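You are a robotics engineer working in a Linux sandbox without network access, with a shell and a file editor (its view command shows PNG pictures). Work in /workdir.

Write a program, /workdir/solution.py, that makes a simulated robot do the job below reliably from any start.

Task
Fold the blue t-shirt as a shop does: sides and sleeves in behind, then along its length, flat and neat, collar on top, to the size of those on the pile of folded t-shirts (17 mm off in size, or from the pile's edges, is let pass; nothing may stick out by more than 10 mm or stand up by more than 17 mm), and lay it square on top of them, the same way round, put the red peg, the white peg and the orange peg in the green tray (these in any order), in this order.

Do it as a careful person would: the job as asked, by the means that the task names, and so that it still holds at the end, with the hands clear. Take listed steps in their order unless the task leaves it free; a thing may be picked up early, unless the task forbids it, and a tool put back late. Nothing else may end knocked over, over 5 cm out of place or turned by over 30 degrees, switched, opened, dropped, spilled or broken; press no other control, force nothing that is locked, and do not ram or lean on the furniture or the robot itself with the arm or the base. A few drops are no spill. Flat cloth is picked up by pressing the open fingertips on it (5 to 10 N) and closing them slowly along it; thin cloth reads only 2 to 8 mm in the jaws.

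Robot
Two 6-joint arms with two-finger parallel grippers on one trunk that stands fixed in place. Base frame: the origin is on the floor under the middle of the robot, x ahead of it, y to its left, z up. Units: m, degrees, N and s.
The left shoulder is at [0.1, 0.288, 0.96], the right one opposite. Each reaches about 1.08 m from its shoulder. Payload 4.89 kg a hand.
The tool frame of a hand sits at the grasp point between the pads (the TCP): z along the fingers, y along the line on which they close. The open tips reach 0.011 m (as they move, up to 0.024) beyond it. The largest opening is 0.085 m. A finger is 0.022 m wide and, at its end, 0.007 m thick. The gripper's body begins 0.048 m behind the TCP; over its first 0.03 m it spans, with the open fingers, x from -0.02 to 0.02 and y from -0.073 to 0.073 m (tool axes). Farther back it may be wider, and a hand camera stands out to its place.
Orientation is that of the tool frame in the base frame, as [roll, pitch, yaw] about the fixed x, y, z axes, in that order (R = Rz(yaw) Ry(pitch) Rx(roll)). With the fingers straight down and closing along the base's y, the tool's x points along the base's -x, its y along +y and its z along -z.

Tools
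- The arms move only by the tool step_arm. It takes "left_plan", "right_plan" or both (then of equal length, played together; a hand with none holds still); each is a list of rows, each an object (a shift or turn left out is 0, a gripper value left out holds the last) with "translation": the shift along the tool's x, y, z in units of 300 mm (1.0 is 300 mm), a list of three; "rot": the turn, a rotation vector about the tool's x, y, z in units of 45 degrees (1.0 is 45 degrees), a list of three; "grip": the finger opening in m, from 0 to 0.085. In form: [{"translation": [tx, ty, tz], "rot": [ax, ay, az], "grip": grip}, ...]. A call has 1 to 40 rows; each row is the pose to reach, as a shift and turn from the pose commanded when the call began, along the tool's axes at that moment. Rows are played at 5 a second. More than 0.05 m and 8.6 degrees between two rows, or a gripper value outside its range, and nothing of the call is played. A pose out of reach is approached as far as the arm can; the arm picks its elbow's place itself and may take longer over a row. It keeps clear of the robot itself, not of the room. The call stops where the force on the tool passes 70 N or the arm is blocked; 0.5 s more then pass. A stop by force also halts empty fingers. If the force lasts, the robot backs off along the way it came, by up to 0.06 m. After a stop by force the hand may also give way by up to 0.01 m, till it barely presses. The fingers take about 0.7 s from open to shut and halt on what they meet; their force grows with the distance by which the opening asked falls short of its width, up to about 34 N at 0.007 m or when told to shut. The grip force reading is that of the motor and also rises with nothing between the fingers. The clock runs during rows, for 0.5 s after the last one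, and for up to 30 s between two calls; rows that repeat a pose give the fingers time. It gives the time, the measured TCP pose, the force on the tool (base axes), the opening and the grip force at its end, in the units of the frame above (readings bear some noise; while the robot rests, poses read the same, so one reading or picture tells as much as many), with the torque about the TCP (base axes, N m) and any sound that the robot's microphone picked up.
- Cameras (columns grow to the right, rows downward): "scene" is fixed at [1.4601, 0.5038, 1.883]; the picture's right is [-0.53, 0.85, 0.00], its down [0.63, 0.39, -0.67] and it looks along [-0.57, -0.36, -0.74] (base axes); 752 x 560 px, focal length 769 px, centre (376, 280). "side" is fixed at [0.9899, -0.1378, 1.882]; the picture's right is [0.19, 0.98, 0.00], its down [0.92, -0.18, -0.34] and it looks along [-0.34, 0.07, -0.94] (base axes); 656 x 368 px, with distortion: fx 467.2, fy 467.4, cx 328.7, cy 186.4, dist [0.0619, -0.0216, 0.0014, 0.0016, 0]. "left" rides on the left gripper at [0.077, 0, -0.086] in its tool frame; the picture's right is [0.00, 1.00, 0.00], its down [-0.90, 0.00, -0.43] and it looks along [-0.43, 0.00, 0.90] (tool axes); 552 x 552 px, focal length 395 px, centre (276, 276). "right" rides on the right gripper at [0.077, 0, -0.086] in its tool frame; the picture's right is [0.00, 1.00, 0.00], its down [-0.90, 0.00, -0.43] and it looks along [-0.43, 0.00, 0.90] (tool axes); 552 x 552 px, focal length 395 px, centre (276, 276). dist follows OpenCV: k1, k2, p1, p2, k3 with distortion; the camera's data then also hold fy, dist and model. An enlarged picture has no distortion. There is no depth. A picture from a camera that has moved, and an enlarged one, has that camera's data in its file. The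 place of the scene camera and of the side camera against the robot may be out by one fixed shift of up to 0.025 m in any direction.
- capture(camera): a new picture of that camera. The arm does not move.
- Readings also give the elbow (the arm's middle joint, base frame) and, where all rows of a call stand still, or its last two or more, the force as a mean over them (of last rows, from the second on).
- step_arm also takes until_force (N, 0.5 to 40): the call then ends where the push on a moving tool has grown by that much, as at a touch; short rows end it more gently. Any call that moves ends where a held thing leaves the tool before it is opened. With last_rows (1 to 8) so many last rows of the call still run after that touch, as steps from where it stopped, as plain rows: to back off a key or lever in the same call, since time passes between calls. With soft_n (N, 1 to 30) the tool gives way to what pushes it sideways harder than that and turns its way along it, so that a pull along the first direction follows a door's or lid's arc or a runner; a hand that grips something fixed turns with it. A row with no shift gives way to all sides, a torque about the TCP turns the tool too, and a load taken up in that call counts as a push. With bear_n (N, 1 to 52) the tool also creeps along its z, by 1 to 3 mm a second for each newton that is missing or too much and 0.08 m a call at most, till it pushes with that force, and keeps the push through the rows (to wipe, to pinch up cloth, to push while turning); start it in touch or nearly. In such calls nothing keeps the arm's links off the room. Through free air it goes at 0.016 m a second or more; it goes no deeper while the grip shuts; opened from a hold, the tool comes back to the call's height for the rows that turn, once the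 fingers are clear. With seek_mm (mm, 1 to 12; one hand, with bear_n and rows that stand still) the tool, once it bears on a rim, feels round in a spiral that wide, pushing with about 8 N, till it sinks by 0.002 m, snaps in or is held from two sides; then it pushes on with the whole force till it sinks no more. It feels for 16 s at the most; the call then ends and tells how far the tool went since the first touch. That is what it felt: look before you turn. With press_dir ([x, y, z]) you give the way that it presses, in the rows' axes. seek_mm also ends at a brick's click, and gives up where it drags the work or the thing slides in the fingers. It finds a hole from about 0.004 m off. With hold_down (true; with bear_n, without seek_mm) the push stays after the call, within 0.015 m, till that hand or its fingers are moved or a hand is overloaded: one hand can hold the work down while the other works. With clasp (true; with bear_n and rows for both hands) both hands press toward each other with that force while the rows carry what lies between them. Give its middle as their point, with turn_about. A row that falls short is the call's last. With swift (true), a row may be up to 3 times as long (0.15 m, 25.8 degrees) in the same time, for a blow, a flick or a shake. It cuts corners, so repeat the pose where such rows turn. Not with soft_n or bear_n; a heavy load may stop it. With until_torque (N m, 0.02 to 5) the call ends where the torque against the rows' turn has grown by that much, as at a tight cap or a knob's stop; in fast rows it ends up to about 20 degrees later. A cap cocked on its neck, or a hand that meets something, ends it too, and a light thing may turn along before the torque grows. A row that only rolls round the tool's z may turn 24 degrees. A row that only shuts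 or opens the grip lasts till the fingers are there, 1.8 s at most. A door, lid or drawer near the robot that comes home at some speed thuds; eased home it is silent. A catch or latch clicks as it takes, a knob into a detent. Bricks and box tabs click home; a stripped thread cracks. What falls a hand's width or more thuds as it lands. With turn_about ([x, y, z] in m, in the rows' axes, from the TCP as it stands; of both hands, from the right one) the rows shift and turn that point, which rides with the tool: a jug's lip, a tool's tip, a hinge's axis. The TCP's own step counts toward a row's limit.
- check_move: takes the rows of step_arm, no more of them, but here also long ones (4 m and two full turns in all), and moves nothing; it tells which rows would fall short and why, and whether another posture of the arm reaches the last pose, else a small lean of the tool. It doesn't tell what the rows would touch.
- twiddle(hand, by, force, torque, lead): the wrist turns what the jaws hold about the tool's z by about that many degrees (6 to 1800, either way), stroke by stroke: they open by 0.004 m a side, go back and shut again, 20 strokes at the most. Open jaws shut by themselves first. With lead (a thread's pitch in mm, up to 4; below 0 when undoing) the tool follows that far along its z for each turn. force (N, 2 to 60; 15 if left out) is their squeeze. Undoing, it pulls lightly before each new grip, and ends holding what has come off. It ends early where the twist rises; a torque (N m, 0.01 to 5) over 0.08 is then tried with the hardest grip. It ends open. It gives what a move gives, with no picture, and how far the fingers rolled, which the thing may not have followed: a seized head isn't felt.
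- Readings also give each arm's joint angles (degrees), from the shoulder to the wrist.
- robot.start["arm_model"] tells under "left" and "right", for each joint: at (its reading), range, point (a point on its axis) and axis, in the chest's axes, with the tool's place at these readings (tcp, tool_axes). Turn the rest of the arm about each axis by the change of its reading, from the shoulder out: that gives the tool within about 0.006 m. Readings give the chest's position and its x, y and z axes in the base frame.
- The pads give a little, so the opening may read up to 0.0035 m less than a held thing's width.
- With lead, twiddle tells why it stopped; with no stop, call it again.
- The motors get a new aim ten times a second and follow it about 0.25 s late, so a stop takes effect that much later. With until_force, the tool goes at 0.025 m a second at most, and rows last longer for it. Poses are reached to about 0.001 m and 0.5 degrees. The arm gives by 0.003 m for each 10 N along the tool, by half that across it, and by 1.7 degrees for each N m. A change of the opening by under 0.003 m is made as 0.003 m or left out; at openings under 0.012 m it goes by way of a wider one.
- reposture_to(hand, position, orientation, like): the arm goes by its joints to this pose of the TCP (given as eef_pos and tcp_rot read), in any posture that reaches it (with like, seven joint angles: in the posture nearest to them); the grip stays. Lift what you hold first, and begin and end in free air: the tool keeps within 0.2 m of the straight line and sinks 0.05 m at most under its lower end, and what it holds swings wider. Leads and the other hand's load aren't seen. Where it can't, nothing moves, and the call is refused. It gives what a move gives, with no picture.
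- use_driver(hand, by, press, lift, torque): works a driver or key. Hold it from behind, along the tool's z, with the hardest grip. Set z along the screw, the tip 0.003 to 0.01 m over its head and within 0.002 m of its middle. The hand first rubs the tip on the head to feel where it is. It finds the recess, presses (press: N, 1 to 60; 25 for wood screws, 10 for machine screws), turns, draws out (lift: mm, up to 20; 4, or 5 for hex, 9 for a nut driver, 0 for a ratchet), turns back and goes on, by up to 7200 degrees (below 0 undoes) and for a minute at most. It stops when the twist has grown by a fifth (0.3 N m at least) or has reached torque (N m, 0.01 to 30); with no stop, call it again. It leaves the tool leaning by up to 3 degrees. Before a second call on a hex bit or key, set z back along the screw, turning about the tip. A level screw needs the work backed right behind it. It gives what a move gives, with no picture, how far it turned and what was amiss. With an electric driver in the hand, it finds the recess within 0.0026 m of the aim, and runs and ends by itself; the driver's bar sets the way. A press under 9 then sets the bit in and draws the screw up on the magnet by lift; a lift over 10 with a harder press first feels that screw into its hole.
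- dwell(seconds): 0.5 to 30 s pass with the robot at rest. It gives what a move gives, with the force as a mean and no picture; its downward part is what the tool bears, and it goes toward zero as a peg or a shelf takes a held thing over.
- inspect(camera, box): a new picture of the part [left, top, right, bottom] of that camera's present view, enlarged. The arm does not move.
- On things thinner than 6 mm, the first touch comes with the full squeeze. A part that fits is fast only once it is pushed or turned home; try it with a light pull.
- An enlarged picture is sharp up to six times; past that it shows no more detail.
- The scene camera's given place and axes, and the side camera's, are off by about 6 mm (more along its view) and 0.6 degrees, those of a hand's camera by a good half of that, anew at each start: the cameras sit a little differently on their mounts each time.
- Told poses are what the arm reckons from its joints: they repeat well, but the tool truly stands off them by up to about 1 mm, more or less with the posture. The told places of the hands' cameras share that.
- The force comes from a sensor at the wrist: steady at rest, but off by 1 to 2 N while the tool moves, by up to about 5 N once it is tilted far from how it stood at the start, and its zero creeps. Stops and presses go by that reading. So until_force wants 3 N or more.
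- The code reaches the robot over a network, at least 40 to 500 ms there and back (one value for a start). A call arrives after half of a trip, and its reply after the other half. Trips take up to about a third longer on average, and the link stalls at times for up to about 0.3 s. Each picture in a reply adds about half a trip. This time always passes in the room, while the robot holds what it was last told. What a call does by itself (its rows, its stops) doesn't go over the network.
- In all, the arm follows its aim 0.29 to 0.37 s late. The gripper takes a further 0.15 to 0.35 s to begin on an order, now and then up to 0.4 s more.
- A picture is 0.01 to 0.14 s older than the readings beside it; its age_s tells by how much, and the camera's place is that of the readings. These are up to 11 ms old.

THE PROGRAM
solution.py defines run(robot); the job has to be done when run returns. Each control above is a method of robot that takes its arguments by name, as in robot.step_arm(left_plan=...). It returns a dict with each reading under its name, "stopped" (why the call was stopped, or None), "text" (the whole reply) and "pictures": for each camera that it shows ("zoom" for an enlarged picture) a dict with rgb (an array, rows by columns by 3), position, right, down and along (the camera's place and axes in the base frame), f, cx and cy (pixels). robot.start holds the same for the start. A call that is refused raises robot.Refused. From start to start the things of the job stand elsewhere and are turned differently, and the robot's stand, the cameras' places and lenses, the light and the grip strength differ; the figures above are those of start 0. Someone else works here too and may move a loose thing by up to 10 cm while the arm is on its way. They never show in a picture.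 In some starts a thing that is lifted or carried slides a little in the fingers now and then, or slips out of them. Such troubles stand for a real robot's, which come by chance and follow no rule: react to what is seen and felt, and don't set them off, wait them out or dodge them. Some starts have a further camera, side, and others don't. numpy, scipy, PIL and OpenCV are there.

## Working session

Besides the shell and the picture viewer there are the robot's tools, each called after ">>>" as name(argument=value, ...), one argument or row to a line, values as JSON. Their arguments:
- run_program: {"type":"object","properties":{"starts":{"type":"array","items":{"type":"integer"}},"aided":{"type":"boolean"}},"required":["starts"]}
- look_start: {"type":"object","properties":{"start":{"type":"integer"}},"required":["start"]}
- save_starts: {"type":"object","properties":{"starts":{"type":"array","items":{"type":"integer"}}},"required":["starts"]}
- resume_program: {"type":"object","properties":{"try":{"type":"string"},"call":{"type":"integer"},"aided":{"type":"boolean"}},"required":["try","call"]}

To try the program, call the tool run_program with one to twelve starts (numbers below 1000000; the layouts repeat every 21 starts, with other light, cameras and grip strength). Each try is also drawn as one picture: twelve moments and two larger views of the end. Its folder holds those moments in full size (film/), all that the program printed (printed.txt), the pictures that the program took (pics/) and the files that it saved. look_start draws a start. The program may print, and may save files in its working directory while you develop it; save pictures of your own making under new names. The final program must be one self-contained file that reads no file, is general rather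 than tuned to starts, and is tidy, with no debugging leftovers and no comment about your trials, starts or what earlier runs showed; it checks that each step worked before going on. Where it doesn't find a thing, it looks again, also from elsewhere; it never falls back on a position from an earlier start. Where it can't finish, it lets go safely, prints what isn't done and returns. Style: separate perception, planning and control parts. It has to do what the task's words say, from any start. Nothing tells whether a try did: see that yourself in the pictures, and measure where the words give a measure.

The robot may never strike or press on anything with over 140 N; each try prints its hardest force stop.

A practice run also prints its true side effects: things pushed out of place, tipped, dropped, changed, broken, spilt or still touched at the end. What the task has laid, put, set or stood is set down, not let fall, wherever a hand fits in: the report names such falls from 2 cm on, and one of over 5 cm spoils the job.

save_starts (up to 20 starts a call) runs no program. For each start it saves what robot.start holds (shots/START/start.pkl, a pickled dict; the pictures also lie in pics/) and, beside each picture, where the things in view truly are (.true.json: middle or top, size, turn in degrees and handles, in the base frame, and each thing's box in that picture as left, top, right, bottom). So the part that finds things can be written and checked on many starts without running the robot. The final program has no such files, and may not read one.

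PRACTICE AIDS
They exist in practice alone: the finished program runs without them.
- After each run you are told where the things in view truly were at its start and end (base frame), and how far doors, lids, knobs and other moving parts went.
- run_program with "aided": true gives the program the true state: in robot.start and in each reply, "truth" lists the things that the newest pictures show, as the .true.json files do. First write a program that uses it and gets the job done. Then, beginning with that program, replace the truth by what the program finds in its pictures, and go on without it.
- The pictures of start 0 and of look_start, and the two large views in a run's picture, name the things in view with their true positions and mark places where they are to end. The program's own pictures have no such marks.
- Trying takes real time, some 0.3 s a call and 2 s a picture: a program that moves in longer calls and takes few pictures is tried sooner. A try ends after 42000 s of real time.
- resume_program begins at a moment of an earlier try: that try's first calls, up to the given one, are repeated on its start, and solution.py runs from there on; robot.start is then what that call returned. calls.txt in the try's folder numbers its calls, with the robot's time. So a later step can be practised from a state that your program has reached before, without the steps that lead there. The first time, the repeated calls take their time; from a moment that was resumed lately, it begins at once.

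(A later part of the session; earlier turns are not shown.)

```bash
cd /workdir && cat src/e_table.py src/g_run.py dev/z_dev.py dev/x4.py dev/lay.py build.sh
```

```text
# ---------------------------------------------------------------------------
# The job: the table and its rigid things
# ---------------------------------------------------------------------------

PEG_PLACES = {"red": 0.025, "white": -0.025, "orange": 0.0}
USUAL_TABLE_HEIGHT = 0.74


def nearer_hand(xy):
    return "left" if xy[1] > 0 else "right"


class Table:
    """What stands on the table, and the moves that shift it."""

    def __init__(self, arms):
        self.arms, self.z = arms, USUAL_TABLE_HEIGHT
        self.pile = self.pile_home = self.basket_home = None
        self.topped = False
        pictures = self.scan(0.72)
        arms.gains = {hand: white_balance(pictures[hand]) for hand in HANDS}
        views = self.balanced(pictures)
        plan = self.overview(views)
        self.top = find_table(plan)
        self.edge = self.top.low()[0]
        allowed = self.top.gap(plan.xy) < 0
        self.basket = self.locate("basket", find_patch(plan, is_blue(plan.rgb) & allowed), find_basket, BASKET_HEIGHT)
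        self.pile = self.locate("pile", find_patch(plan, colour_mask(plan, "red") & allowed), find_pile, PILE_HEIGHT)
        self.tray = self.search(views, find_tray, TRAY_HEIGHT) or self.locate("tray", None, find_tray, TRAY_HEIGHT)
        pegs = {colour: self.search(views, self.peg_finder(colour), PEG_HEIGHT) for colour in PEG_PLACES}
        self.pegs = {colour: peg for colour, peg in pegs.items() if peg}
        self.feel_top()

    def things(self, but=None):
        return [box for box in (self.tray, self.pile, self.basket, *self.pegs.values()) if box is not but]

    def send(self, goals, grip=None):
        """Sends the named hands to their goals over the table; an idle hand makes room."""
        idle = {hand: rest_pose(hand) for hand in HANDS if not self.arms.holds(hand)}
        if idle or goals:
            self.arms.travel(idle | goals, self.z + 0.16, grip)

    # Looking

    def scan(self, x):
        pictures = {hand: [] for hand in HANDS}
        hands = [hand for hand in HANDS if not self.arms.holds(hand)]
        for y in (0.4, 0.0, -0.4) if len(hands) == 2 else (0.0,):
            self.arms.travel({hand: pose([x, y + 0.4 * SIDE[hand]], 1.2, 0, (-10, 0)) for hand in hands}, 1.0,
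                             dict.fromkeys(hands, OPEN))
            for hand in hands:
                self.arms.robot.tag = 'scan'  #dev
                pictures[hand].append(self.arms.picture(hand))
        return pictures

    def balanced(self, pictures):
        return [View(picture, self.arms.gains[hand]) for hand in HANDS for picture in pictures[hand]]

    def overview(self, views):
        return Plan(views, (0.93, 0), self.z, np.array([0.5, 1.3]), 0.003)

    def search(self, views, finder, height):
        """The best find in any of the views."""
        z = self.z + height - 0.004
        plans = [Plan([view], view.on_plane(view.centre, z), z, 0.45) for view in views]
        return min((finder(plan, self.top.gap(plan.xy) < 0) for plan in plans), key=lambda found: found[1])[0]

    def view(self, hand, xy, z, distance, yaw=0):
        self.send({hand: look_pose(hand, [*xy, z], distance, yaw)}, {hand: OPEN})
        return self.arms.look(hand)

    def locate(self, name, xy, finder, height, distance=0.42, hand=None):
        """Finds a thing where it is expected, from farther off and from other sides, or anywhere on the table."""
        z = self.z + height - 0.004
        for row in (None, 0.66, 0.84):
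            if row:
                box = self.search(self.balanced(self.scan(row)), finder, height)
                xy = box and box.origin
            for farther, yaw, half in () if xy is None else ((0, 0, 0.26), (0.12, 50, 0.36), (0.12, -50, 0.36)):
                self.arms.robot.tag = 'the_' + name.replace(' ', '_')  #dev
                view = self.view(hand if hand and not row else self.free_hand(xy), xy, z, distance + farther, yaw)
                plan = Plan([view], xy, z, half, 0.0015)
                box = finder(plan, self.top.gap(plan.xy) < 0)[0]
                if box:
                    log('   found', name, box.origin, round(box.angle, 1))  #dev
                    return box
        raise Trouble(f"the {name} was not found")

    def free_hand(self, xy):
        hand = nearer_hand(xy)
        return OTHER[hand] if self.arms.holds(hand) else hand

    def peg_finder(self, colour):
        return lambda plan, allowed: find_peg(plan, allowed & (self.pile.gap(plan.xy) > 0), colour)

    def see_peg(self, colour, hand=None):
        xy = self.pegs[colour].origin if colour in self.pegs else None
        self.pegs[colour] = self.locate(f"{colour} peg", xy, self.peg_finder(colour), PEG_HEIGHT, 0.28, hand)
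        return self.pegs[colour]

    def see_tray(self):
        self.tray = self.locate("tray", self.tray.origin, find_tray, TRAY_HEIGHT, 0.28)
        return self.tray

    def see_pile(self):
        angles = angles_near(self.pile.angle, 60)
        self.pile = self.locate("pile", self.pile.origin, lambda *seen: find_pile(*seen, self.topped, angles),
                                PILE_HEIGHT + 0.008 * self.topped, 0.36)
        return self.pile

    def see_basket(self):
        self.basket = self.locate("basket", self.basket.origin, find_basket, BASKET_HEIGHT, hand="left")
        return self.basket

    def free_spot(self):
        """A place that both hands reach and that is clear of everything."""
        spots = np.array([[self.edge + x, y] for x in (0.08, 0.14) for y in np.arange(-0.24, 0.25, 0.03)])
        room = np.min([box.gap(spots) for box in self.things()] + [0.04 - self.top.gap(spots)], axis=0)
        return spots[np.argmax(np.minimum(room, 0.11) - 0.05 * np.abs(spots[:, 1]))]

    def feel_top(self):
        start = tips_at(self.free_spot(), self.z + 0.04, 0, opening=0.04)
        hand = nearer_hand(start)
        self.send({hand: start}, {hand: 0.04})
        self.z += 0.04 + self.arms.feel_height(hand, 0.08) - start[2]
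        log('table z', self.z, hand)  #dev

    # Pegs

    def park_pegs(self, zone, side):
        """Takes the pegs out of a stretch of the table, beginning on that side."""
        for colour in sorted(self.pegs, key=lambda colour: -side * self.pegs[colour].origin[1]):
            peg = self.pegs[colour]
            if peg.high()[1] > zone[0] - 0.02 and peg.low()[1] < zone[1] + 0.02:
                spot = parking_spot(peg, self.edge + 0.07, zone, self.things(but=peg), self.tray, self.top)
                self.move_peg(colour, lambda: spot, lambda peg: norm(peg.origin - spot.origin) < 0.025)

    def put_in_tray(self, colour):
        def place():
            tray = self.see_tray()
            return Box(tray.place([PEG_PLACES[colour] * np.sign(tray.across[0]), 0]), tray.angle, PEG_SIZE)

        self.move_peg(colour, place, lambda peg: self.tray.gap(peg.place([[0, 0.04], [0, -0.04]])).max() < -0.004, 0.004)

    def move_peg(self, colour, place, arrived, floor=0.0):
        """Takes a peg to a place, by way of a spot that both hands reach if need be."""
        if colour not in self.pegs:
            self.see_peg(colour)
        for attempt in range(10):
            goal, peg = place(), self.pegs[colour]
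            hand = next((hand for hand in ("right", "left") if grasp_poses(hand, [peg, goal], self.z, 0.04)),
                        nearer_hand(peg.origin))
            peg = self.see_peg(colour, hand)
            if arrived(peg):
                return
            if self.cleared_of_basket(hand, colour):
                continue
            direct = grasp_poses(hand, [peg, goal], self.z + 0.003, 0.04)
            poses = direct or grasp_poses(hand, [peg, peg.moved(self.free_spot(), 0)], self.z + 0.003, 0.04)
            if poses:
                passes_tray = min(poses[0][1], poses[1][1]) < self.tray.high()[1] + 0.02
                end = self.carry_peg(hand, poses[0], shifted(poses[1], z=floor if direct else 0),
                                     0.046 if passes_tray else 0.024)
                self.pegs[colour] = peg.moved(end[:2], end[3])
        raise Trouble(f"the {colour} peg could not be moved")

    def cleared_of_basket(self, hand, colour):
        """Slides a peg away from the basket if the hand would not fit between them; tells whether it had to."""
        peg = self.pegs[colour]
        gaps = self.basket.gap(peg.place([[0.07, 0.02], [0.07, -0.02], [-0.07, 0.02], [-0.07, -0.02]]))
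        if gaps.min() > 0:
            return False
        self.pegs[colour] = goal = peg.moved(peg.place([(gaps.min() - 0.01) * (1 if np.argmin(gaps) < 2 else -1), 0]))
        yaw = outward(hand, peg.origin) + wrap(peg.angle + 90 - outward(hand, peg.origin), 180)
        self.slide(hand, [tips_at(box.origin, self.z + PEG_HEIGHT, yaw, opening=0.04) for box in (peg, goal)], 0.04, 4)
        return True

    def carry_peg(self, hand, start, goal, height):
        """Carries a peg low over the table and sets it down; gives the pose at which it left the hand."""
        arms = self.arms
        self.send({hand: shifted(start, z=0.035)}, {hand: 0.04})
        if arms.lower({hand: start}):
            arms.grip({hand: 0.012})
        if arms.holds(hand):
            arms.move({hand: [at_height(q, start[2] + height) for q in (start, goal)]}, STEADY)
        if arms.holds(hand):
            arms.lower({hand: at_height(arms.q[hand], goal[2] - 0.002)}, 4)
        end = arms.q[hand]
        arms.grip({hand: max(arms.asked[hand], 0.025)})
        arms.lift([hand], 0.05)
        return end

    # Pile and basket

    def slide(self, hand, poses, opening, force):
        """Presses the open fingertips on a flat thing and takes it along through the poses."""
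        self.send({hand: shifted(poses[0], z=0.04)}, {hand: opening})
        if not self.arms.lower({hand: shifted(poses[0], z=-0.02)}, 3):
            sunk = self.arms.q[hand][2] - poses[0][2] - force * ARM_GIVE
            self.arms.move({hand: [shifted(q, z=sunk) for q in [poses[0]] + poses]}, (0.015, 5), bear_n=force)
        self.arms.lift([hand], 0.05)

    def drag(self, boxes, height, force):
        first = nearer_hand((boxes[0].origin + boxes[-1].origin) / 2)
        for hand in (first, OTHER[first]):
            poses = drag_poses(hand, boxes, self.z + height)
            if poses:
                return self.slide(hand, poses, OPEN, force)
        raise Trouble("a thing lies out of reach")

    def move_pile(self, goal):
        """Drags the bare pile to its goal, round the tray."""
        lane = self.tray.high()[0] + 0.165
        for _ in range(4):
            pile = self.see_pile()
            self.pile_home = self.pile_home or pile
            if norm(pile.origin - goal.origin) < 0.015 and abs(wrap(pile.angle - goal.angle)) < 6:
                return
            route = [pile, goal]
            if min(clearance(box, [self.tray]) for box in blended(route)) < 0.01 or abs(wrap(pile.angle - goal.angle)) > 40:
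                route[1:1] = [pile.moved([max(pile.origin[0], lane), pile.origin[1]]), goal.moved([lane, goal.origin[1]])]
            self.drag(route, PILE_HEIGHT, 15)
            self.pile = goal
        raise Trouble("the pile could not be moved")

    def return_pile(self):
        """Pushes the pile back by its sides, so that what lies on it is not touched."""
        arms, home = self.arms, self.pile_home
        for slack in np.linspace(1, 1.35, 8) if home else ():
            pile = self.see_pile()
            if norm(pile.origin - home.origin) < 0.027 * slack and abs(wrap(pile.angle - home.angle)) < 19 * slack:
                self.pile_home = None
                break
            hand, poses, end = plan_push(pile, home, self.things(but=pile), self.top, self.z + 0.003)
            log('   push', hand, end.origin, end.angle)  #dev
            self.send({hand: at_height(poses[0], self.z + 0.1)}, {hand: OPEN})
            if arms.lower({hand: poses[0]}):
                arms.move({hand: poses[1:]}, SLOW, gentle=True)
                arms.move({hand: shifted(arms.q[hand], 0.012 * unit(heading(poses[-1][:2] - end.origin)))}, SLOW)
                self.pile = end
            arms.lift([hand], 0.08)
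        if self.pile_home:
            raise Trouble("the pile could not be pushed back")

    def move_basket(self, goal):
        """Slides the empty basket by its left wall."""
        arms, hand = self.arms, "left"
        for _ in range(4):
            basket = self.see_basket()
            self.basket_home = self.basket_home or basket
            if norm(basket.origin - goal.origin) < 0.02 and abs(basket.angle - goal.angle) < 12:
                return
            poses = rim_poses(hand, [basket, goal], self.z + BASKET_HEIGHT - 0.025)
            if not poses:
                break
            self.send({hand: shifted(poses[0], z=0.05)}, {hand: 0.05})
            if arms.lower({hand: poses[0]}):
                arms.grip({hand: 0})
                arms.move({hand: poses}, SLOW)
                arms.grip({hand: 0.04})
                self.basket = goal
            arms.lift([hand], 0.06)
        raise Trouble("the basket could not be moved")

    def return_basket(self):
        if self.basket_home:
            self.move_basket(self.basket_home)


def run(robot):
    arms = Arms(robot)
    arms = spied(robot)  #dev
    try:
        table = Table(arms)
    except Trouble as trouble:
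        print(f"Nothing is done: {trouble}.")
        return
    shirt = Folding(table)
    steps = [("folding the t-shirt onto the pile", shirt.fold), ("putting the pile back", table.return_pile),
             ("putting the basket back", table.return_basket)]
    steps += [(f"putting the {colour} peg in the tray", lambda colour=colour: table.put_in_tray(colour))
              for colour in PEG_PLACES]
    for name, step in steps:
        for action in (step, shirt.put_down):
            try:
                action()
            except Trouble as trouble:
                print(f"Not done: {name}; {trouble}.")
                log('NOT DONE', name, trouble)  #dev


import time, json
np.set_printoptions(precision=3,suppress=True,linewidth=200)
_log=None
def log(*a):
    global _log
    if _log is None: _log=open('log.txt','w')
    print(*a,file=_log,flush=True)
class Spy:
    """logs calls and saves pictures (development only)"""
    def __init__(s,r):
        s.r=r; s.start=r.start; s.n=0; s.t0=time.time(); s.clock=r.start['clock']; s.Refused=r.Refused; s.tag='v'
        s.truth={t['name']:t for t in r.start.get('truth',[])}
    def step_arm(s,**kw):
        t=time.time(); r=s.r.step_arm(**kw); s.n+=1
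        txt=''
        for h in HANDS:
            if h+'_plan' in kw:
                n=len(kw[h+'_plan']); M=Rotation.from_euler("xyz",r[h+"_tcp_rot"],degrees=True).as_matrix(); q=pose_from_axes(r[h+'_eef_pos']+PAD_END*M[:,2],M,0)
                if norm(q[:3]-rest_pose(h)[:3])>0.01: txt+=f" | {h[0]} {q[:3]} {np.round(q[3:]).astype(int)} F{np.round(r[h+'_wrist_force'],1)} w{r[h+'_gripper_width']}"
        log(f"#{s.n} t{r['clock']:.0f}+{r['clock']-s.clock:.1f} {n}r R{time.time()-s.t0:.0f}{txt} {(r['stopped'] or '')[:110]} {r.get('sound') or ''}")
        s.clock=r['clock']; return r
    def capture(s,camera):
        r=s.r.capture(camera=camera); s.n+=1
        s.truth.update({t['name']:t for t in r.get('truth',[])})
        t={t['name']:t for t in r.get('truth',[])}.get('blue t-shirt'); p=r['pictures'][camera]
        log(f'#{s.n} PIC',camera,s.tag,*(('own',t['own_corners'],'neck',t['neck'],'top',t['top_z']) if t and s.tag[:3] not in ('the','sca') else ()))
        name=f'v{s.n:03d}_{s.tag}'
        cv2.imwrite(name+'.png',p['rgb'][...,::-1])
        json.dump({k:np.asarray(v).tolist() for k,v in p.items() if k!='rgb'}|{'truth':t,'all':r.get('truth'),'gains':np.asarray(s.arms.gains.get(camera,1.0)).tolist()},open(name+'.json','w'))
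        return r
    def __getattr__(s,k): return getattr(s.r,k)
def snap(a,tag,cam='scene'):
    a.robot.tag=tag; a.robot.capture(cam)
def spied(robot):
    s=Spy(robot); s.arms=Arms(s); return s.arms
def true(a,*names):
    log('   TRUE',*[(n,a.robot.truth[n]['centre'],a.robot.truth[n]['yaw']) for n in names if n in a.robot.truth])
_mr=Spreading.make_room
def mr(s):
    global PACKET_HOLD,PACKET_OPENING,HEM_HOLD
    n=layout(s.arms); k=ORDER.index(n)
    PACKET_HOLD,PACKET_OPENING=[(0.034,0.06),(0.028,0.05),(0.036,0.045)][k%3]
    HEM_HOLD=(0.014,0.02)[k%2]
    log('layout',n,PACKET_HOLD,PACKET_OPENING,HEM_HOLD); _mr(s)
Spreading.make_room=mr
_sp=Table.see_pile
def see_pile(s):
    p=_sp(s); true(s.arms,'folded red t-shirt','folded white t-shirt'); return p
Table.see_pile=see_pile
ROUNDS,SLACK=8,0.035
ORDER=[0,4,13,16,6,9,10,2,7,11,8,18]
PEGS={0: [0.733, 0.391], 1: [0.669, 0.201], 2: [0.734, 0.434], 3: [0.719, 0.449], 4: [0.693, 0.719], 5: [0.692, 0.247], 6: [0.654, 0.245], 7: [0.707, 0.324], 8: [0.651, 0.222], 9: [0.675, 0.413], 10: [0.681, 0.488], 11: [0.715, 0.6], 12: [0.742, 0.236], 13: [0.694, 0.081], 14: [0.676, 0.232], 15: [0.697, 0.258], 16: [0.667, 0.075], 17: [0.654, 0.402], 18: [0.645, 0.436], 19: [0.671, 0.146]}
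def layout(a):
    c=np.array(a.robot.truth['red peg']['centre'][:2]); return min(PEGS,key=lambda i:np.linalg.norm(c-PEGS[i]))
#!/bin/bash
# build.sh [dev/xN.py ...]
cd /workdir; cat src/*.py dev/z_dev.py "$@" > solution.py; python -m py_compile solution.py
```

```bash
cd /workdir && for s in 21 25 34 37 27 30 31 23 28 32 29 39; do echo "=== $s"; grep -E "^layout|TROUBLE|   fit|lowest|near|folded|  off|push|span|cuff|NOT DONE|PIC.*(state|basket|one|strip|back|packet|pile)\b" runs/019_start$s/log.txt | grep -v the_ | sed -E 's/own \[\[.*//; s/  +/ /g; s/\[ /[/g; s/ \]/]/g; s/array//g' | cut -c1-110 | tr '\n' ';' | cut -c1-3200; echo; done
```

```text
=== 21
layout 0 0.034 0.06 0.014;#39 PIC left state ;#41 PIC left basket ; lowest (([0.815, 0.002, 0.868]), ([0.008, -0.002])); lowest (([0.77 , 0.058, 0.941]), ([-0.003, -0.014])); lowest (([0.733, 0.047, 0.875]), ([0.005, -0.009])); span 0.4532241521762473;#92 PIC left state ; fit [0.589 0.261] 303.4 1 0.56; fit [0.672 -0.042] 352.2 1 0.54; lowest (([0.731, -0.024, 0.884]), ([0.006, 0.006])); span 0.51324242105644;#116 PIC right state ; fit [0.807 0.121] 233.6 1 0.4; fit [0.821 0.126] 228.1 1 0.6; lowest None; lowest None; lowest (([0.73 , 0.018, 0.828]), ([0.008, -0.011])); lowest (([0.782, 0.005, 0.852]), ([-0.012, 0.004])); span 0.4636199926939232;#154 PIC right state ; fit [0.562 -0.06] 352.6 1 0.56; fit [0.732 0.048] 292.6 1 0.52; lowest (([0.831, -0.091, 0.966]), ([0.003, 0.011])); lowest None; lowest (([0.77 , -0.022, 0.795]), ([0.002, -0.012])); lowest None; lowest (([0.771, -0.022, 0.79]), ([0.001, -0.012])); lowest None;TROUBLE the lowest tip of the t-shirt was not caught;#197 PIC right state ; fit [0.739 0.099] 273.4 1 0.25; fit [0.776 0.088] 271.2 1 0.4; lowest (([0.705, 0.005, 0.888]), ([0.013, -0.001])); span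 0.4812121275235283;#222 PIC left state ; fit [0.802 -0.136] 129.4 -1 0.49; fit [0.814 -0.14] 133.1 -1 0.51; lowest None; lowest None; lowest (([0.753, -0.048, 0.831]), ([-0.006, 0.012])); span 0.4397609717012037;#255 PIC left state ; fit [0.558 0.059] -1.3 1 0.62; fit [0.948 -0.06] 147.9 -1 0.6; lowest (([0.753, -0.068, 0.868]), ([-0.004, 0.014])); span 0.5182958004428719;#278 PIC left state ; fit [0.927 -0.076] 146.9 -1 0.72; fit [0.929 -0.075] 147.7 -1 0.92; span 0.38783197122791585;NOT DONE folding the t-shirt onto the pile the t-shirt could not be folded;NOT DONE putting the orange peg in the tray the orange peg was not found;

=== 25
layout 4 0.028 0.05 0.02; TRUE ('folded red t-shirt', [0.955, -0.068, 0.771], -73.0) ('folded white t-shirt', [0.953, -0.061, 0.75], -7; TRUE ('folded red t-shirt', [0.955, -0.25, 0.771], -73.0) ('folded white t-shirt', [0.953, -0.241, 0.75], -76;#48 PIC left state ;#50 PIC left basket ; lowest (([0.785, 0.04 , 0.894]), ([0. , -0.002])); lowest (([0.787, 0.042, 0.893]), ([0.003, -0.003])); lowest (([0.696, 0.11 , 0.917]), ([0.008, -0.013])); span 0.4779481627810597;#93 PIC left state ; fit [0.579 0.397] 297.1 1 0.81; span 0.37619673840510853;#107 PIC left state ; fit [0.707 0.371] 274.4 1 0.92; span 0.38522304707757854;#120 PIC left state ; fit [0.728 0.365] 271.3 1 0.73; span 0.40665229659052415;#133 PIC left one ; fit [0.708 0.355] 269.8 1 0.75; near [-0.103 -0.101 -0.098 -0.096 -0.098] corner [0.154 0.439]; cuff [0.216 0.128];#144 PIC left strip ; fit [0.703 0.343] 272.0 1 0.9; folded 0.425 [0.198 0.187 0.18 0.179 0.182] [0.105 0.095 0.09 0.09 0.091];#155 PIC left back ; fit [0.705 0.332] 272.6 1 0.93; folded 0.224 [0.196 0.194 0.19 0.189 0.189] [0.102 0.1 0.096 0.095 0.095];#161 PIC left packet ; fit [0.694 0.173] 83.0 1 0.93; folded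 0.223 [0.196 0.195 0.191 0.189 0.189] [0.102 0.1 0.097 0.095 0.095]; TRUE ('folded red t-shirt', [0.955, -0.25, 0.771], -73.0) ('folded white t-shirt', [0.953, -0.241, 0.75], -76; TRUE ('folded red t-shirt', [0.718, 0.025, 0.771], -3.0) ('folded white t-shirt', [0.718, 0.024, 0.75], -6.0);#171 PIC left packet ; fit [0.694 0.173] 83.2 1 0.93; folded 0.223 [0.196 0.195 0.191 0.189 0.189] [0.102 0.1 0.097 0.095 0.095];#183 PIC left pile ; fit [0.731 0.109] 265.6 1 0.68; folded 0.243 [0.186 0.197 0.208 0.203 0.173] [0.093 0.103 0.112 0.11 0.091]; off [0.005 0.038] -2.5413432570881014 0.0420218143984864;#189 PIC left packet ; fit [0.729 0.115] 266.6 1 0.51; folded 0.21 [0.192 0.2 0.21 0.204 0.105] [0.097 0.104 0.111 0.112 0.03];NOT DONE folding the t-shirt onto the pile the t-shirt is not folded to size; TRUE ('folded red t-shirt', [0.718, 0.025, 0.771], -3.0) ('folded white t-shirt', [0.718, 0.024, 0.75], -6.0); push left [0.954 -0.067] 207.80544244142152; TRUE ('folded red t-shirt', [0.953, -0.069, 0.771], -62.0) ('folded white t-shirt', [0.95, -0.07, 0.75], -65.;

=== 34
layout 13 0.036 0.045 0.014;#56 PIC left state ;#58 PIC left basket ; lowest (([0.745, -0.003, 0.944]), ([-0. , 0.003])); lowest (([0.738, 0.002, 0.874]), ([0.003, 0.006])); lowest (([0.77 , 0.038, 0.91]), ([-0.003, -0.005])); span 0.5039478624994813;#109 PIC right state ; fit [0.771 -0.151] 137.2 -1 0.5; fit [0.773 -0.151] 137.7 -1 0.69; lowest (([0.751, -0.071, 1.052]), ([0.003, 0.007])); lowest (([0.709, -0.108, 0.855]), ([0.005, 0.013])); span 0.3287364839243072;#137 PIC right state ; fit [0.813 -0.233] 100.8 1 0.54; fit [0.848 0.174] 250.5 -1 0.57; lowest None; lowest None; lowest (([0.718, -0.12 , 0.85]), ([-0.002, 0.018])); span 0.4824714825244783;#170 PIC right state ; fit [0.829 -0.133] 150.6 -1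 0.49; fit [0.83 -0.133] 151.1 -1 0.75; lowest (([0.729, -0.062, 1.048]), ([0.002, 0.001])); lowest (([0.673, 0.043, 0.899]), ([0.008, -0.018])); span 0.2706394363892556;#198 PIC right state ; fit [0.778 0.171] 267.9 -1 0.44; fit [0.609 -0.22] 59.0 -1 0.57; lowest None; lowest None; lowest (([0.729, -0.009, 0.832]), ([0.009, 0.009])); span 0.481187005757057;#231 PIC right state ; fit [0.743 -0.247] 131.4 -1 0.5; fit [0.743 -0.247] 131.7 -1 0.69; lowest (([0.712, -0.021, 0.923]), ([-0.009, -0.003])); span 0.44928143619444355;#254 PIC right state ; fit [0.81 -0.193] 140.1 -1 0.62; fit [0.812 -0.193] 141.0 -1 0.91; span 0.37277887593713793;#268 PIC right state ; fit [0.717 -0.303] 92.7 -1 0.56; fit [0.717 -0.302] 91.8 -1 0.81; span 0.43;NOT DONE folding the t-shirt onto the pile the t-shirt could not be folded;

=== 37
layout 16 0.034 0.06 0.02;#50 PIC right state ;#52 PIC left basket ; lowest (([0.756, -0.028, 0.873]), ([0.014, -0.003])); lowest None; lowest None; lowest (([0.707, 0.055, 0.859]), ([0.008, -0.012])); span 0.4574287778854722;#108 PIC right state ; fit [0.574 0.184] 301.5 1 0.78; span 0.40225078190908725;#121 PIC right one ; fit [0.71 0.117] 269.2 1 0.96; near [-0.094 -0.091 -0.087 -0.088 -0.089] corner [0.165 0.414]; cuff [0.222 0.121];TROUBLE the t-shirt was not pinched;#136 PIC right state ; fit [0.709 0.116] 269.8 1 0.95; span 0.3986969364294898;#150 PIC right state ; fit [0.751 0.128] 271.5 1 0.86; span 0.3985419794474188;#163 PIC right one ; fit [0.719 0.117] 271.5 1 0.86; near [-0.101 -0.101 -0.105 -0.107 -0.109] corner [0.156 0.423]; cuff [0.211 0.115];TROUBLE the t-shirt was not pinched;#178 PIC right state ; fit [0.719 0.118] 271.6 1 0.86; span 0.3854354611970121;#191 PIC right state ; fit [0.745 0.138] 271.6 1 0.64; span 0.405013230732668;#204 PIC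 right one ; fit [0.716 0.112] 270.6 1 0.86; near [-0.097 -0.096 -0.099 -0.1 -0.101] corner [0.155 0.426]; cuff [0.209 0.127];TROUBLE the t-shirt was not pinched;#219 PIC right state ; fit [0.716 0.112] 270.7 1 0.86; span 0.37800138050954113;#232 PIC right state ; fit [0.74 0.135] 272.5 1 0.66; span 0.4011077068815273;#246 PIC right one ; fit [0.696 0.107] 274.6 1 0.8; near [-0.088 -0.094 -0.098 -0.101 -0.106] corner [0.153 0.429]; cuff [0.213 0.122];TROUBLE the t-shirt was not pinched;NOT DONE folding the t-shirt onto the pile the t-shirt could not be folded;

=== 27
layout 6 0.028 0.05 0.014;#50 PIC left state ;#52 PIC left basket ; lowest (([0.742, -0.03 , 0.999]), ([-0.003, -0.014])); lowest (([0.729, -0.027, 0.86]), ([0.011, -0.01])); lowest (([0.742, 0.06 , 0.958]), ([-0.004, -0.016])); lowest (([0.689, 0.052, 0.873]), ([0.014, -0.005])); span 0.44090341234164365;#108 PIC left state ; fit [0.793 0.239] 230.8 1 0.78; fit [0.792 0.239] 231.5 1 0.93; span 0.379322345105552;#122 PIC right state ; fit [0.754 0.149] 263.9 1 0.68; fit [0.744 0.145] 269.9 1 0.75; lowest (([0.673, -0.037, 0.856]), ([0.017, 0.007])); span 0.49321921665521523;#145 PIC left state ; fit [0.803 0.22] 228.2 1 0.78; fit [0.804 0.22] 227.8 1 1.0; span 0.37760965053278167;#158 PIC right state ; fit [0.732 0.132] 266.5 1 0.68; fit [0.73 0.135] 272.4 1 0.82; span 0.43000000000000005;#172 PIC right state ; fit [0.531 0.099] 300.8 1 0.47; fit [0.84 -0.078] 186.2 -1 0.56; lowest (([0.665, -0.034, 0.877]), ([0.011, 0.003])); span 0.4993126010593444;#197 PIC right state ; fit [0.812 0.098] 264.6 -1 0.4; fit [0.804 -0.039] 177.3 1 0.5; lowest (([0.665, 0.03 , 0.921]), ([0.008, 0.])); span 0.4304417560277603;#220 PIC right state ; fit [0.518 0.128] 299.9 1 0.41; fit [0.786 0.077] 220.6 1 0.59; lowest (([0.659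, -0.004, 0.894]), ([0.015, 0.001])); span 0.4802069887889963;NOT DONE folding the t-shirt onto the pile the t-shirt could not be folded;

=== 30
layout 9 0.036 0.045 0.02;#41 PIC left state ;#43 PIC left basket ; lowest None; lowest None; lowest (([0.722, -0.003, 0.794]), ([0.015, 0.002])); lowest (([0.73 , -0.004, 0.868]), ([0.013, -0.004])); lowest (([0.711, 0.079, 0.961]), ([-0.007, -0.014])); lowest (([0.705, 0.083, 0.87]), ([-0. , -0.016])); span 0.46883828670883476;#109 PIC left state ; fit [0.862 0.179] 217.0 1 0.75; fit [0.862 0.178] 216.9 1 0.96; span 0.3830702282500777;#124 PIC left state ; fit [0.737 0.311] 268.3 1 0.6; fit [0.737 0.308] 269.7 1 0.83; span 0.43;#139 PIC left state ; fit [0.534 0.286] 299.1 1 0.44; fit [0.857 0.109] 191.4 -1 0.62; lowest (([0.778, 0.057, 0.888]), ([-0.009, -0.015])); span 0.4875265100021691;#162 PIC right state ; fit [0.799 0.104] 228.9 1 0.68; fit [0.8 0.105] 228.0 1 0.79; lowest None; lowest (([0.714, 0.006, 0.855]), ([0.003, -0.01])); span 0.5085008314237097;#190 PIC right state ; fit [0.41 -0.246] 47.7 -1 0.37; fit [0.749 -0.131] 165.7 -1 0.53; lowest (([0.75 , 0.069, 0.865]), ([-0.006, -0.01])); lowest (([0.75 , 0.069, 0.864]), ([-0.005, -0.01])); lowest (([0.748, 0.072, 0.866]), ([-0.007, -0.01])); span 0.5116390142543945;#231 PIC right state ; fit [0.843 0.055] 219.4 1 0.71; fit [0.846 0.054] 218.4 1 1.0; span 0.39034524482869554;#246 PIC left state ; fit [0.736 0.305] 269.5 1 0.87; span 0.3802776222093701;NOT DONE folding the t-shirt onto the pile the t-shirt could not be folded;

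=== 31
layout 10 0.034 0.06 0.014; TRUE ('folded red t-shirt', [0.925, -0.288, 0.771], -103.0) ('folded white t-shirt', [0.924, -0.287, 0.75], -; TRUE ('folded red t-shirt', [0.925, -0.308, 0.771], -101.0) ('folded white t-shirt', [0.923, -0.309, 0.75], -;#47 PIC left state ;#49 PIC left basket ; lowest (([0.73 , -0.017, 0.852]), ([0.012, -0.006])); lowest (([0.721, -0.035, 0.962]), ([0.002, 0.011])); lowest (([0.721, 0.09 , 0.881]), ([-0.006, -0.014])); span 0.47163438338753555;#88 PIC left state ; fit [0.858 0.191] 222.0 1 0.72; fit [0.859 0.189] 221.4 1 0.92; span 0.3767437921981053;#101 PIC left state ; fit [0.746 0.325] 262.9 1 0.75; span 0.4065733685076904;#114 PIC left one ; fit [0.71 0.283] 269.6 1 0.96; near [-0.091 -0.09 -0.096 -0.097 -0.099] corner [0.156 0.424]; cuff [0.218 0.116];#123 PIC left strip ; fit [0.672 0.277] 276.5 1 0.94; folded 0.419 [0.19 0.18 0.182 0.176 0.171] [0.094 0.09 0.092 0.086 0.081];#133 PIC left back ; fit [0.68 0.272] 273.8 1 0.88; folded 0.217 [0.193 0.193 0.19 0.187 0.187] [0.097 0.096 0.094 0.092 0.096];#139 PIC left packet ; fit [0.698 -0.008] 84.4 1 0.84; folded 0.213 [0.194 0.194 0.192 0.187 0.188] [0.099 0.097 0.094 0.092 0.096]; TRUE ('folded red t-shirt', [0.925, -0.308, 0.771], -101.0) ('folded white t-shirt', [0.923, -0.309, 0.75], -; TRUE ('folded red t-shirt', [0.722, -0.17, 0.771], -8.0) ('folded white t-shirt', [0.724, -0.171, 0.75], -11.; TRUE ('folded red t-shirt', [0.714, -0.172, 0.771], -4.0) ('folded white t-shirt', [0.715, -0.173, 0.75], -7.;#155 PIC left packet ; fit [0.698 -0.007] 84.4 1 0.83; folded 0.213 [0.195 0.194 0.192 0.189 0.187] [0.099 0.097 0.094 0.092 0.096];#168 PIC right pile ; fit [0.721 -0.064] 267.5 1 0.58; folded 0.182 [0.195 0.191 0.191 0.186 0.171] [0.097 0.093 0.094 0.094 0.082];NOT DONE folding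 the t-shirt onto the pile the t-shirt is not folded to size; TRUE ('folded red t-shirt', [0.714, -0.172, 0.771], -4.0) ('folded white t-shirt', [0.715, -0.173, 0.75], -7.; push right [0.901 -0.302] 185.09781612745456; TRUE ('folded red t-shirt', [0.888, -0.306, 0.771], -85.0) ('folded white t-shirt', [0.889, -0.3, 0.75], -88.; push right [0.893 -0.269] 173.7080338195847; TRUE ('folded red t-shirt', [0.886, -0.273, 0.771], -93.0) ('folded white t-shirt', [0.884, -0.275, 0.75], -9; push right [0.892 -0.263] 175.2655052430988; TRUE ('folded red t-shirt', [0.885, -0.267, 0.771], -92.0) ('folded white t-shirt', [0.884, -0.268, 0.75], -9; push right [0.89 -0.284] 176.0820348823578; TRUE ('folded red t-shirt', [0.881, -0.281, 0.771], -95.0) ('folded white t-shirt', [0.879, -0.285, 0.75], -9; push right [0.887 -0.271] 173.07254372691455; TRUE ('folded red t-shirt', [0.88, -0.275, 0.771], -94.0) ('folded white t-shirt', [0.879, -0.278, 0.75], -96; push right [0.887 -0.265] 174.03517945272006; TRUE ('folded red t-shirt', [0.88, -0.269, 0.771], -93.0) ('folded white t-shirt', [0.879, -0.271, 0.75], -95; push right [0.886 -0.258] 175.26278160252858; TRUE ('folded red t-shirt', [0.879, -0.263, 0.771], -92.0) ('folded white t-shirt', [0.878, -0.264, 0.75], -9; push right [0.883 -0.283] 176.42453516756663;NOT DONE putting the pile back the pile could not be pushed back;

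=== 23
layout 2 0.028 0.05 0.02;#39 PIC left state ;#41 PIC left basket ; lowest (([0.801, -0.014, 0.882]), ([0.012, -0.006])); lowest (([0.752, 0.06 , 0.951]), ([-0.001, -0.005])); lowest (([0.722, 0.051, 0.874]), ([0. , -0.003])); span 0.4745451125452226;#92 PIC left state ; fit [0.566 0.239] 306.3 1 0.53; fit [0.914 0.012] 158.7 1 0.49; lowest (([0.687, 0.012, 0.92]), ([0.008, 0.012])); span 0.44432796529141466;#116 PIC right state ; fit [0.673 -0.264] 87.6 -1 0.59; fit [0.909 -0.123] 154.6 1 0.47; lowest (([0.692, 0.019, 0.886]), ([0.016, -0.004])); span 0.464995494518296;#139 PIC right state ; fit [0.806 0.115] 234.6 1 0.53; fit [0.806 0.115] 234.3 1 0.61; lowest (([0.706, 0.052, 0.918]), ([-0.002, -0.012])); span 0.43093057779977656;#162 PIC right state ; fit [0.543 -0.071] 0.0 -1 0.54; fit [0.932 0.04] 211.9 1 0.58; lowest (([0.748, -0.083, 0.869]), ([-0.006, 0.017])); span 0.5211021674607492;#185 PIC left state ; fit [0.922 -0.07] 148.0 -1 0.69; fit [0.921 -0.07] 147.3 -1 0.94; span 0.38189575442004653;#199 PIC left state ;#201 PIC left state ; fit [0.77 -0.123] 88.8 -1 0.47; fit [0.776 -0.118] 88.0 -1 0.76; lowest (([0.721, 0.058, 0.944]), ([0.019, -0.005])); lowest (([0.719, 0.06 , 0.869]), ([0.015, -0.007])); span 0.42029366900053616;#229 PIC left state ; fit [0.876 0.008] 149.4 -1 0.65; fit [0.878 0.01] 150.1 -1 1.0; span 0.35619775165735806;TROUBLE the t-shirt slipped out of the fingers;NOT DONE folding the t-shirt onto the pile the t-shirt could not be folded;

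=== 28
layout 7 0.036 0.045 0.014;#50 PIC left state ;#52 PIC left basket ; lowest (([0.811, 0.062, 0.945]), ([0.002, -0.012])); lowest (([0.805, 0.068, 0.864]), ([0.003, 0.002])); lowest (([0.808, 0.079, 0.933]), ([-0.007, -0.017])); span 0.5010989924217756;#103 PIC left state ; fit [0.867 -0.102] 130.7 -1 0.67; fit [0.866 -0.104] 129.6 -1 0.97; span 0.3945847843213312;#118 PIC right state ; fit [0.79 -0.304] 93.5 -1 0.78; span 0.39578844124628804;#131 PIC right one ; fit [0.758 -0.302] 88.7 -1 0.85; near [-0.092 -0.091 -0.095 -0.101 -0.103] corner [0.155 0.431]; cuff [0.216 0.125];#141 PIC right strip ; fit [0.74 -0.292] 85.8 1 0.96; folded 0.423 [0.197 0.193 0.19 0.19 0.186] [0.1 0.096 0.094 0.094 0.094];#152 PIC right back ; fit [0.73 -0.28] 83.5 1 0.82; folded 0.221 [0.201 0.201 0.197 0.193 0.196] [0.095 0.097 0.095 0.094 0.098];#158 PIC left packet ; fit [0.774 -0.054] 94.0 1 0.78; folded 0.221 [0.196 0.2 0.198 0.195 0.198] [0.1 0.102 0.098 0.095 0.093]; TRUE ('folded red t-shirt', [0.952, -0.602, 0.771], -85.0) ('folded white t-shirt', [0.953, -0.597, 0.75], -8; TRUE ('folded red t-shirt', [0.765, -0.206, 0.771], -4.0) ('folded white t-shirt', [0.767, -0.208, 0.75], -7.;#169 PIC left packet ; fit [0.775 -0.054] 94.1 1 0.79; folded 0.221 [0.196 0.2 0.198 0.195 0.197] [0.1 0.102 0.098 0.095 0.094];#182 PIC right pile ; fit [0.777 -0.094] 265.4 1 0.65; folded 0.212 [0.181 0.193 0.202 0.205 0.201] [0.093 0.093 0.099 0.104 0.106]; off [0.001 -0.002] -2.1326049332176353 0.00596394755305403; TRUE ('folded red t-shirt', [0.765, -0.206, 0.771], -4.0) ('folded white t-shirt', [0.767, -0.208, 0.75], -7.; push right [0.953 -0.603] 181.6185195624053; TRUE ('folded red t-shirt', [0.946, -0.603, 0.771], -89.0) ('folded white t-shirt', [0.945, -0.601, 0.75], -9;

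=== 32
layout 11 0.034 0.06 0.02; TRUE ('folded red t-shirt', [0.97, -0.19, 0.771], -62.0) ('folded white t-shirt', [0.966, -0.192, 0.75], -65.; TRUE ('folded red t-shirt', [0.97, -0.312, 0.771], -64.0) ('folded white t-shirt', [0.966, -0.312, 0.75], -66;#27 PIC left state ;#29 PIC left basket ; lowest (([0.831, 0.053, 0.889]), ([0.006, -0.002])); lowest (([0.756, 0.099, 0.915]), ([-0.003, -0.011])); span 0.48862939269976396;#63 PIC left state ; fit [0.616 0.34] 294.3 1 0.42; fit [0.704 0.143] 328.5 -1 0.5; lowest (([0.767, 0.019, 0.907]), ([-0.001, 0.004])); lowest (([0.799, 0.029, 0.903]), ([-0.005, 0.005])); lowest (([0.792, 0.027, 0.904]), ([-0.004, 0.004]));TROUBLE the t-shirt slipped out of the fingers; lowest (([0.791, 0.018, 0.903]), ([-0.005, 0.007])); lowest (([0.788, 0.027, 0.902]), ([-0.003, 0.004])); lowest (([0.792, 0.022, 0.902]), ([-0.005, 0.006]));TROUBLE the t-shirt slipped out of the fingers; lowest (([0.783, 0.02 , 0.903]), ([-0.004, 0.006])); lowest (([0.786, 0.022, 0.902]), ([-0.003, 0.006])); lowest (([0.786, 0.019, 0.903]), ([-0.005, 0.006])); lowest (([0.786, 0.02 , 0.903]), ([-0.004, 0.006])); lowest (([0.788, 0.019, 0.903]), ([-0.004, 0.006])); lowest (([0.789, 0.022, 0.902]), ([-0.004, 0.006]));TROUBLE the lowest tip of the t-shirt was not caught;#189 PIC right state ; fit [0.561 -0.107] 35.7 -1 0.28; fit [1.055 0.094] 157.0 1 0.35; lowest (([0.762, 0.081, 1.021]), ([0.002, -0.016])); lowest (([0.746, 0.029, 0.88]), ([0.009, -0.002])); span 0.3349174982277629;#217 PIC left state ;#219 PIC left state ; fit [0.851 -0.073] 102.8 1 0.45; fit [0.868 0.329] 250.9 -1 0.49; lowest (([0.778, 0.052, 0.937]), ([0.001, 0.008])); span 0.4568344083501753;#242 PIC left state ; fit [0.906 0.035] 143.6 -1 0.67; fit [0.906 0.036] 143.4 -1 0.95;TROUBLE a part of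 the t-shirt lies out of reach;#245 PIC left state ; fit [0.907 0.036] 143.8 -1 0.67; fit [0.907 0.037] 143.5 -1 0.95;TROUBLE a part of the t-shirt lies out of reach;NOT DONE folding the t-shirt onto the pile the t-shirt could not be folded; TRUE ('folded red t-shirt', [0.97, -0.312, 0.771], -64.0) ('folded white t-shirt', [0.966, -0.312, 0.75], -66; push right [1.029 -0.27] 217.16995004744626; TRUE ('folded red t-shirt', [1.027, -0.266, 0.771], -52.0) ('folded white t-shirt', [1.022, -0.267, 0.75], -5; push right [1.037 -0.257] 219.33415950133028; TRUE ('folded red t-shirt', [1.036, -0.253, 0.771], -50.0) ('folded white t-shirt', [1.03, -0.253, 0.75], -52; push right [1.045 -0.242] 221.53588820838536; TRUE ('folded red t-shirt', [1.044, -0.239, 0.771], -47.0) ('folded white t-shirt', [1.038, -0.239, 0.75], -5; push right [1.062 -0.222] 214.02462778103353; TRUE ('folded red t-shirt', [1.062, -0.221, 0.771], -54.0) ('folded white t-shirt', [1.058, -0.221, 0.75], -5; push right [1.072 -0.212] 217.3245275702028; TRUE ('folded red t-shirt', [1.07, -0.21, 0.771], -52.0) ('folded white t-shirt', [1.066, -0.209, 0.75], -54.; push right [1.079 -0.201] 218.5012223095174; TRUE ('folded red t-shirt', [1.078, -0.2, 0.771], -50.0) ('folded white t-shirt', [1.073, -0.199, 0.75], -53.; push right [1.086 -0.191] 221.47895354147616; TRUE ('folded red t-shirt', [1.085, -0.189, 0.771], -48.0) ('folded 

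=== 29
layout 8 0.028 0.05 0.014;#50 PIC left state ;#52 PIC left basket ; lowest (([0.737, -0.021, 0.873]), ([0.015, 0.007])); lowest (([0.758, 0.009, 0.951]), ([0.003, -0.011])); lowest (([0.685, 0.027, 0.88]), ([0.01 , 0.008])); span 0.4443170089714472;#103 PIC left state ; fit [0.489 0.234] 310.8 1 0.47; fit [0.706 0.2] 243.5 1 0.5; lowest (([0.698, -0.06 , 0.874]), ([-0.003, 0.015])); span 0.5085125911230916;#126 PIC left state ; fit [0.853 -0.077] 140.1 -1 0.74; fit [0.855 -0.076] 140.9 -1 0.98; span 0.3831863944869859;#140 PIC right state ; fit [0.746 -0.307] 94.7 -1 0.76; span 0.4056729741375255;#153 PIC right one ; fit [0.705 -0.297] 88.3 -1 0.72; near [-0.094 -0.095 -0.097 -0.099 -0.1] corner [0.153 0.433]; cuff [0.211 0.13];#164 PIC right strip ; fit [0.7 -0.288] 87.1 1 1.0; folded 0.421 [0.192 0.187 0.187 0.185 0.183] [0.097 0.093 0.093 0.092 0.092];#174 PIC right back ; fit [0.703 -0.278] 87.6 1 1.0; folded 0.223 [0.191 0.191 0.194 0.193 0.192] [0.096 0.094 0.097 0.098 0.097];#180 PIC left packet ; fit [0.709 -0.053] 89.9 1 0.85; folded 0.225 [0.195 0.194 0.197 0.198 0.197] [0.099 0.098 0.101 0.104 0.103]; TRUE ('folded red t-shirt', [0.916, -0.686, 0.771], -119.0) ('folded white t-shirt', [0.914, -0.678, 0.75], -; TRUE ('folded red t-shirt', [0.716, -0.201, 0.771], -4.0) ('folded white t-shirt', [0.717, -0.202, 0.75], -7.;#191 PIC left packet ; fit [0.709 -0.053] 90.0 1 0.85; folded 0.225 [0.194 0.194 0.197 0.198 0.197] [0.1 0.098 0.101 0.104 0.103];#204 PIC right pile ; fit [0.726 -0.087] 267.9 1 0.59; folded 0.195 [0.19 0.194 0.201 0.201 0.188] [0.095 0.097 0.103 0.108 0.1]; off [0.004 -0.012] 0.9916996371065352 0.013529778469677609;#210 PIC right packet ; fit [0.722 -0.085] 269.9 1 0.64; folded 0.197 [0.185 0.189 0.194 0.195 0.189] [0.092 0.093 0.096 0.101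 0.098]; off [0.004 -0.012] 2.963474550154217 0.01684074170586504;#216 PIC right packet ; fit [0.718 -0.084] 271.6 1 0.62; folded 0.2 [0.18 0.186 0.192 0.195 0.191] [0.091 0.093 0.095 0.099 0.099]; off [0.002 -0.012] 4.684637201372084 0.019901548083163578;#222 PIC right packet ; fit [0.718 -0.085] 271.0 1 0.62; folded 0.2 [0.18 0.183 0.19 0.193 0.19] [0.092 0.09 0.094 0.098 0.099]; off [0.001 -0.011] 4.053705989766229 0.01788100107038243;#228 PIC right packet ; fit [0.718 -0.085] 270.8 1 0.63; folded 0.201 [0.18 0.184 0.19 0.193 0.19] [0.092 0.092 0.094 0.1 0.099];NOT DONE folding the t-shirt onto the pile the t-shirt does not lie square on the pile; TRUE ('folded red t-shirt', [0.715, -0.201, 0.771], -4.0) ('folded white t-shirt', [0.717, -0.202, 0.75], -7.; push right [0.919 -0.625] 186.16405053200538; TRUE ('folded red t-shirt', [0.901, -0.628, 0.771], -84.0) ('folded white t-shirt', [0.903, -0.622, 0.75], -8; push right [0.909 -0.694] 167.17192598243707; TRUE ('folded red t-shirt', [0.9, -0.692, 0.771], -103.0) ('folded white t-shirt', [0.9, -0.693, 0.75], -106.;

=== 39
layout 18 0.036 0.045 0.02;#39 PIC left state ;#41 PIC left basket ; lowest (([0.791, -0.023, 0.888]), ([-0.002, -0.008])); lowest (([0.678, 0.016, 0.933]), ([0.018, 0.004])); span 0.49849313076389457;#87 PIC left state ; fit [0.858 0.207] 219.7 1 0.67; fit [0.86 0.207] 219.0 1 0.91; span 0.3888495642468015;#100 PIC left state ; fit [0.754 0.309] 268.1 1 0.87; span 0.4015577192391064;#114 PIC left one ; fit [0.709 0.295] 272.3 1 0.87; near [-0.09 -0.094 -0.099 -0.101 -0.105] corner [0.156 0.431]; cuff [0.21 0.126];#123 PIC left strip ; fit [0.673 0.288] 277.9 1 1.0; folded 0.42 [0.181 0.18 0.181 0.18 0.179] [0.089 0.09 0.092 0.092 0.087];#133 PIC left back ; fit [0.676 0.28] 278.8 1 1.0; folded 0.222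 [0.184 0.185 0.186 0.187 0.19] [0.092 0.093 0.092 0.093 0.097];#139 PIC left packet ; fit [0.707 -0.022] 84.0 1 0.98; folded 0.221 [0.187 0.189 0.189 0.187 0.189] [0.093 0.094 0.093 0.092 0.096]; TRUE ('folded red t-shirt', [0.917, -0.429, 0.771], -65.0) ('folded white t-shirt', [0.914, -0.429, 0.75], -6; TRUE ('folded red t-shirt', [0.722, -0.179, 0.771], -5.0) ('folded white t-shirt', [0.726, -0.182, 0.75], -8.; TRUE ('folded red t-shirt', [0.714, -0.177, 0.771], -3.0) ('folded white t-shirt', [0.717, -0.18, 0.75], -6.0;#155 PIC left packet ; fit [0.707 -0.022] 83.9 1 0.98; folded 0.221 [0.187 0.189 0.189 0.187 0.189] [0.094 0.095 0.093 0.092 0.096];#167 PIC right pile ; fit [0.733 -0.083] 262.5 1 0.5;NOT DONE folding the t-shirt onto the pile the t-shirt does not lie as expected; TRUE ('folded red t-shirt', [0.714, -0.177, 0.771], -3.0) ('folded white t-shirt', [0.717, -0.18, 0.75], -6.0; push right [0.92 -0.425] 194.2959489169586; TRUE ('folded red t-shirt', [0.904, -0.427, 0.771], -75.0) ('folded white t-shirt', [0.904, -0.421, 0.75], -7;
```

```bash
cd /workdir && cat dev/pl.py dev/mont.py; for s in 25 31 28 29 39; do ls runs/019_start$s/ | grep -E "back|packet|turnhang|laid|_pile|hemover" | grep png | grep -v the_ | tr '\n' ' '; echo; done; ls runs/019_start28 | head -30
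```

```text
"""pl.py cols step half files...: top-down views"""
import sys; sys.path.insert(0,'/workdir/dev')
from t_fit import *
import os
cols,step,half=int(sys.argv[1]),float(sys.argv[2])/1000,float(sys.argv[3]); ims=[]
for f in sys.argv[4:]:
    if not os.path.exists(f): continue
    p=load(f); v=View(p); t=p.get('truth'); c=v.on_plane(v.centre,0.745)
    if t and norm(np.array(t['centre'][:2])-c)<0.2: c=t['centre']
    z=0.79 if 'pile' in f else 0.745
    plan=Plan([v],c,z,half,step); im=show(plan,label=f.split('/')[-2].replace('start','')+' '+f.split('/')[-1][:-4])
    if t:
        for k,q in enumerate(t['own_corners']+[t['neck']]):
            r,cc=im.shape[0]-(np.array(q[:2])-plan.corner)/step; cv2.putText(im,'0123n'[k],(int(cc)-4,int(r)+4),0,0.4,(0,255,255),1)
    ims.append(im)
tile('/workdir/tmp/a.png',ims,cols)
#!/usr/bin/env python3
"""mont.py out cols size files..."""
import sys,cv2,numpy as np,os
out,cols,size=sys.argv[1],int(sys.argv[2]),int(sys.argv[3]); ims=[]
for f in sys.argv[4:]:
    im=cv2.imread(f)
    if im is None: continue
    s=size/max(im.shape[:2]); im=cv2.resize(im,None,fx=s,fy=s,interpolation=cv2.INTER_AREA if s<1 else cv2.INTER_CUBIC)
    p=f.split('/'); lab=(p[-3][-10:]+' ' if len(p)>2 and p[-2] in('pics','film') else p[-2][-10:]+' ' if len(p)>1 else '')+p[-1][:-4]
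    cv2.putText(im,lab,(3,14),0,0.45,(0,0,0),3);cv2.putText(im,lab,(3,14),0,0.45,(0,255,255),1)
    ims.append(im)
H=max(i.shape[0] for i in ims);W=max(i.shape[1] for i in ims)
ims=[cv2.copyMakeBorder(i,0,H-i.shape[0],0,W-i.shape[1],0) for i in ims]
while len(ims)%cols: ims.append(np.zeros_like(ims[0]))
cv2.imwrite(out,np.vstack([np.hstack(ims[r:r+cols]) for r in range(0,len(ims),cols)]))
v151_hemover.png v155_back.png v161_packet.png v171_packet.png v177_turnhang.png v179_laid.png v183_pile.png v189_packet.png 
v129_hemover.png v133_back.png v139_packet.png v155_packet.png v162_turnhang.png v164_laid.png v168_pile.png 
v148_hemover.png v152_back.png v158_packet.png v169_packet.png v176_turnhang.png v178_laid.png v182_pile.png 
v170_hemover.png v174_back.png v180_packet.png v191_packet.png v198_turnhang.png v200_laid.png v204_pile.png v210_packet.png v216_packet.png v222_packet.png v228_packet.png 
v129_hemover.png v133_back.png v139_packet.png v155_packet.png v161_turnhang.png v163_laid.png v167_pile.png 
calls.txt
film
film.png
log.txt
pics
printed.txt
solution.py
v002_scan.json
v002_scan.png
v003_scan.json
v003_scan.png
v005_scan.json
v005_scan.png
v006_scan.json
v006_scan.png
v008_scan.json
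v008_scan.png
v009_scan.json
v009_scan.png
v011_the_basket.json
v011_the_basket.png
v013_the_pile.json
v013_the_pile.png
v017_the_orange_peg.json
v017_the_orange_peg.png
v026_the_orange_peg.json
v026_the_orange_peg.png
v028_the_white_peg.json
v028_the_white_peg.png
v037_the_white_peg.json
```

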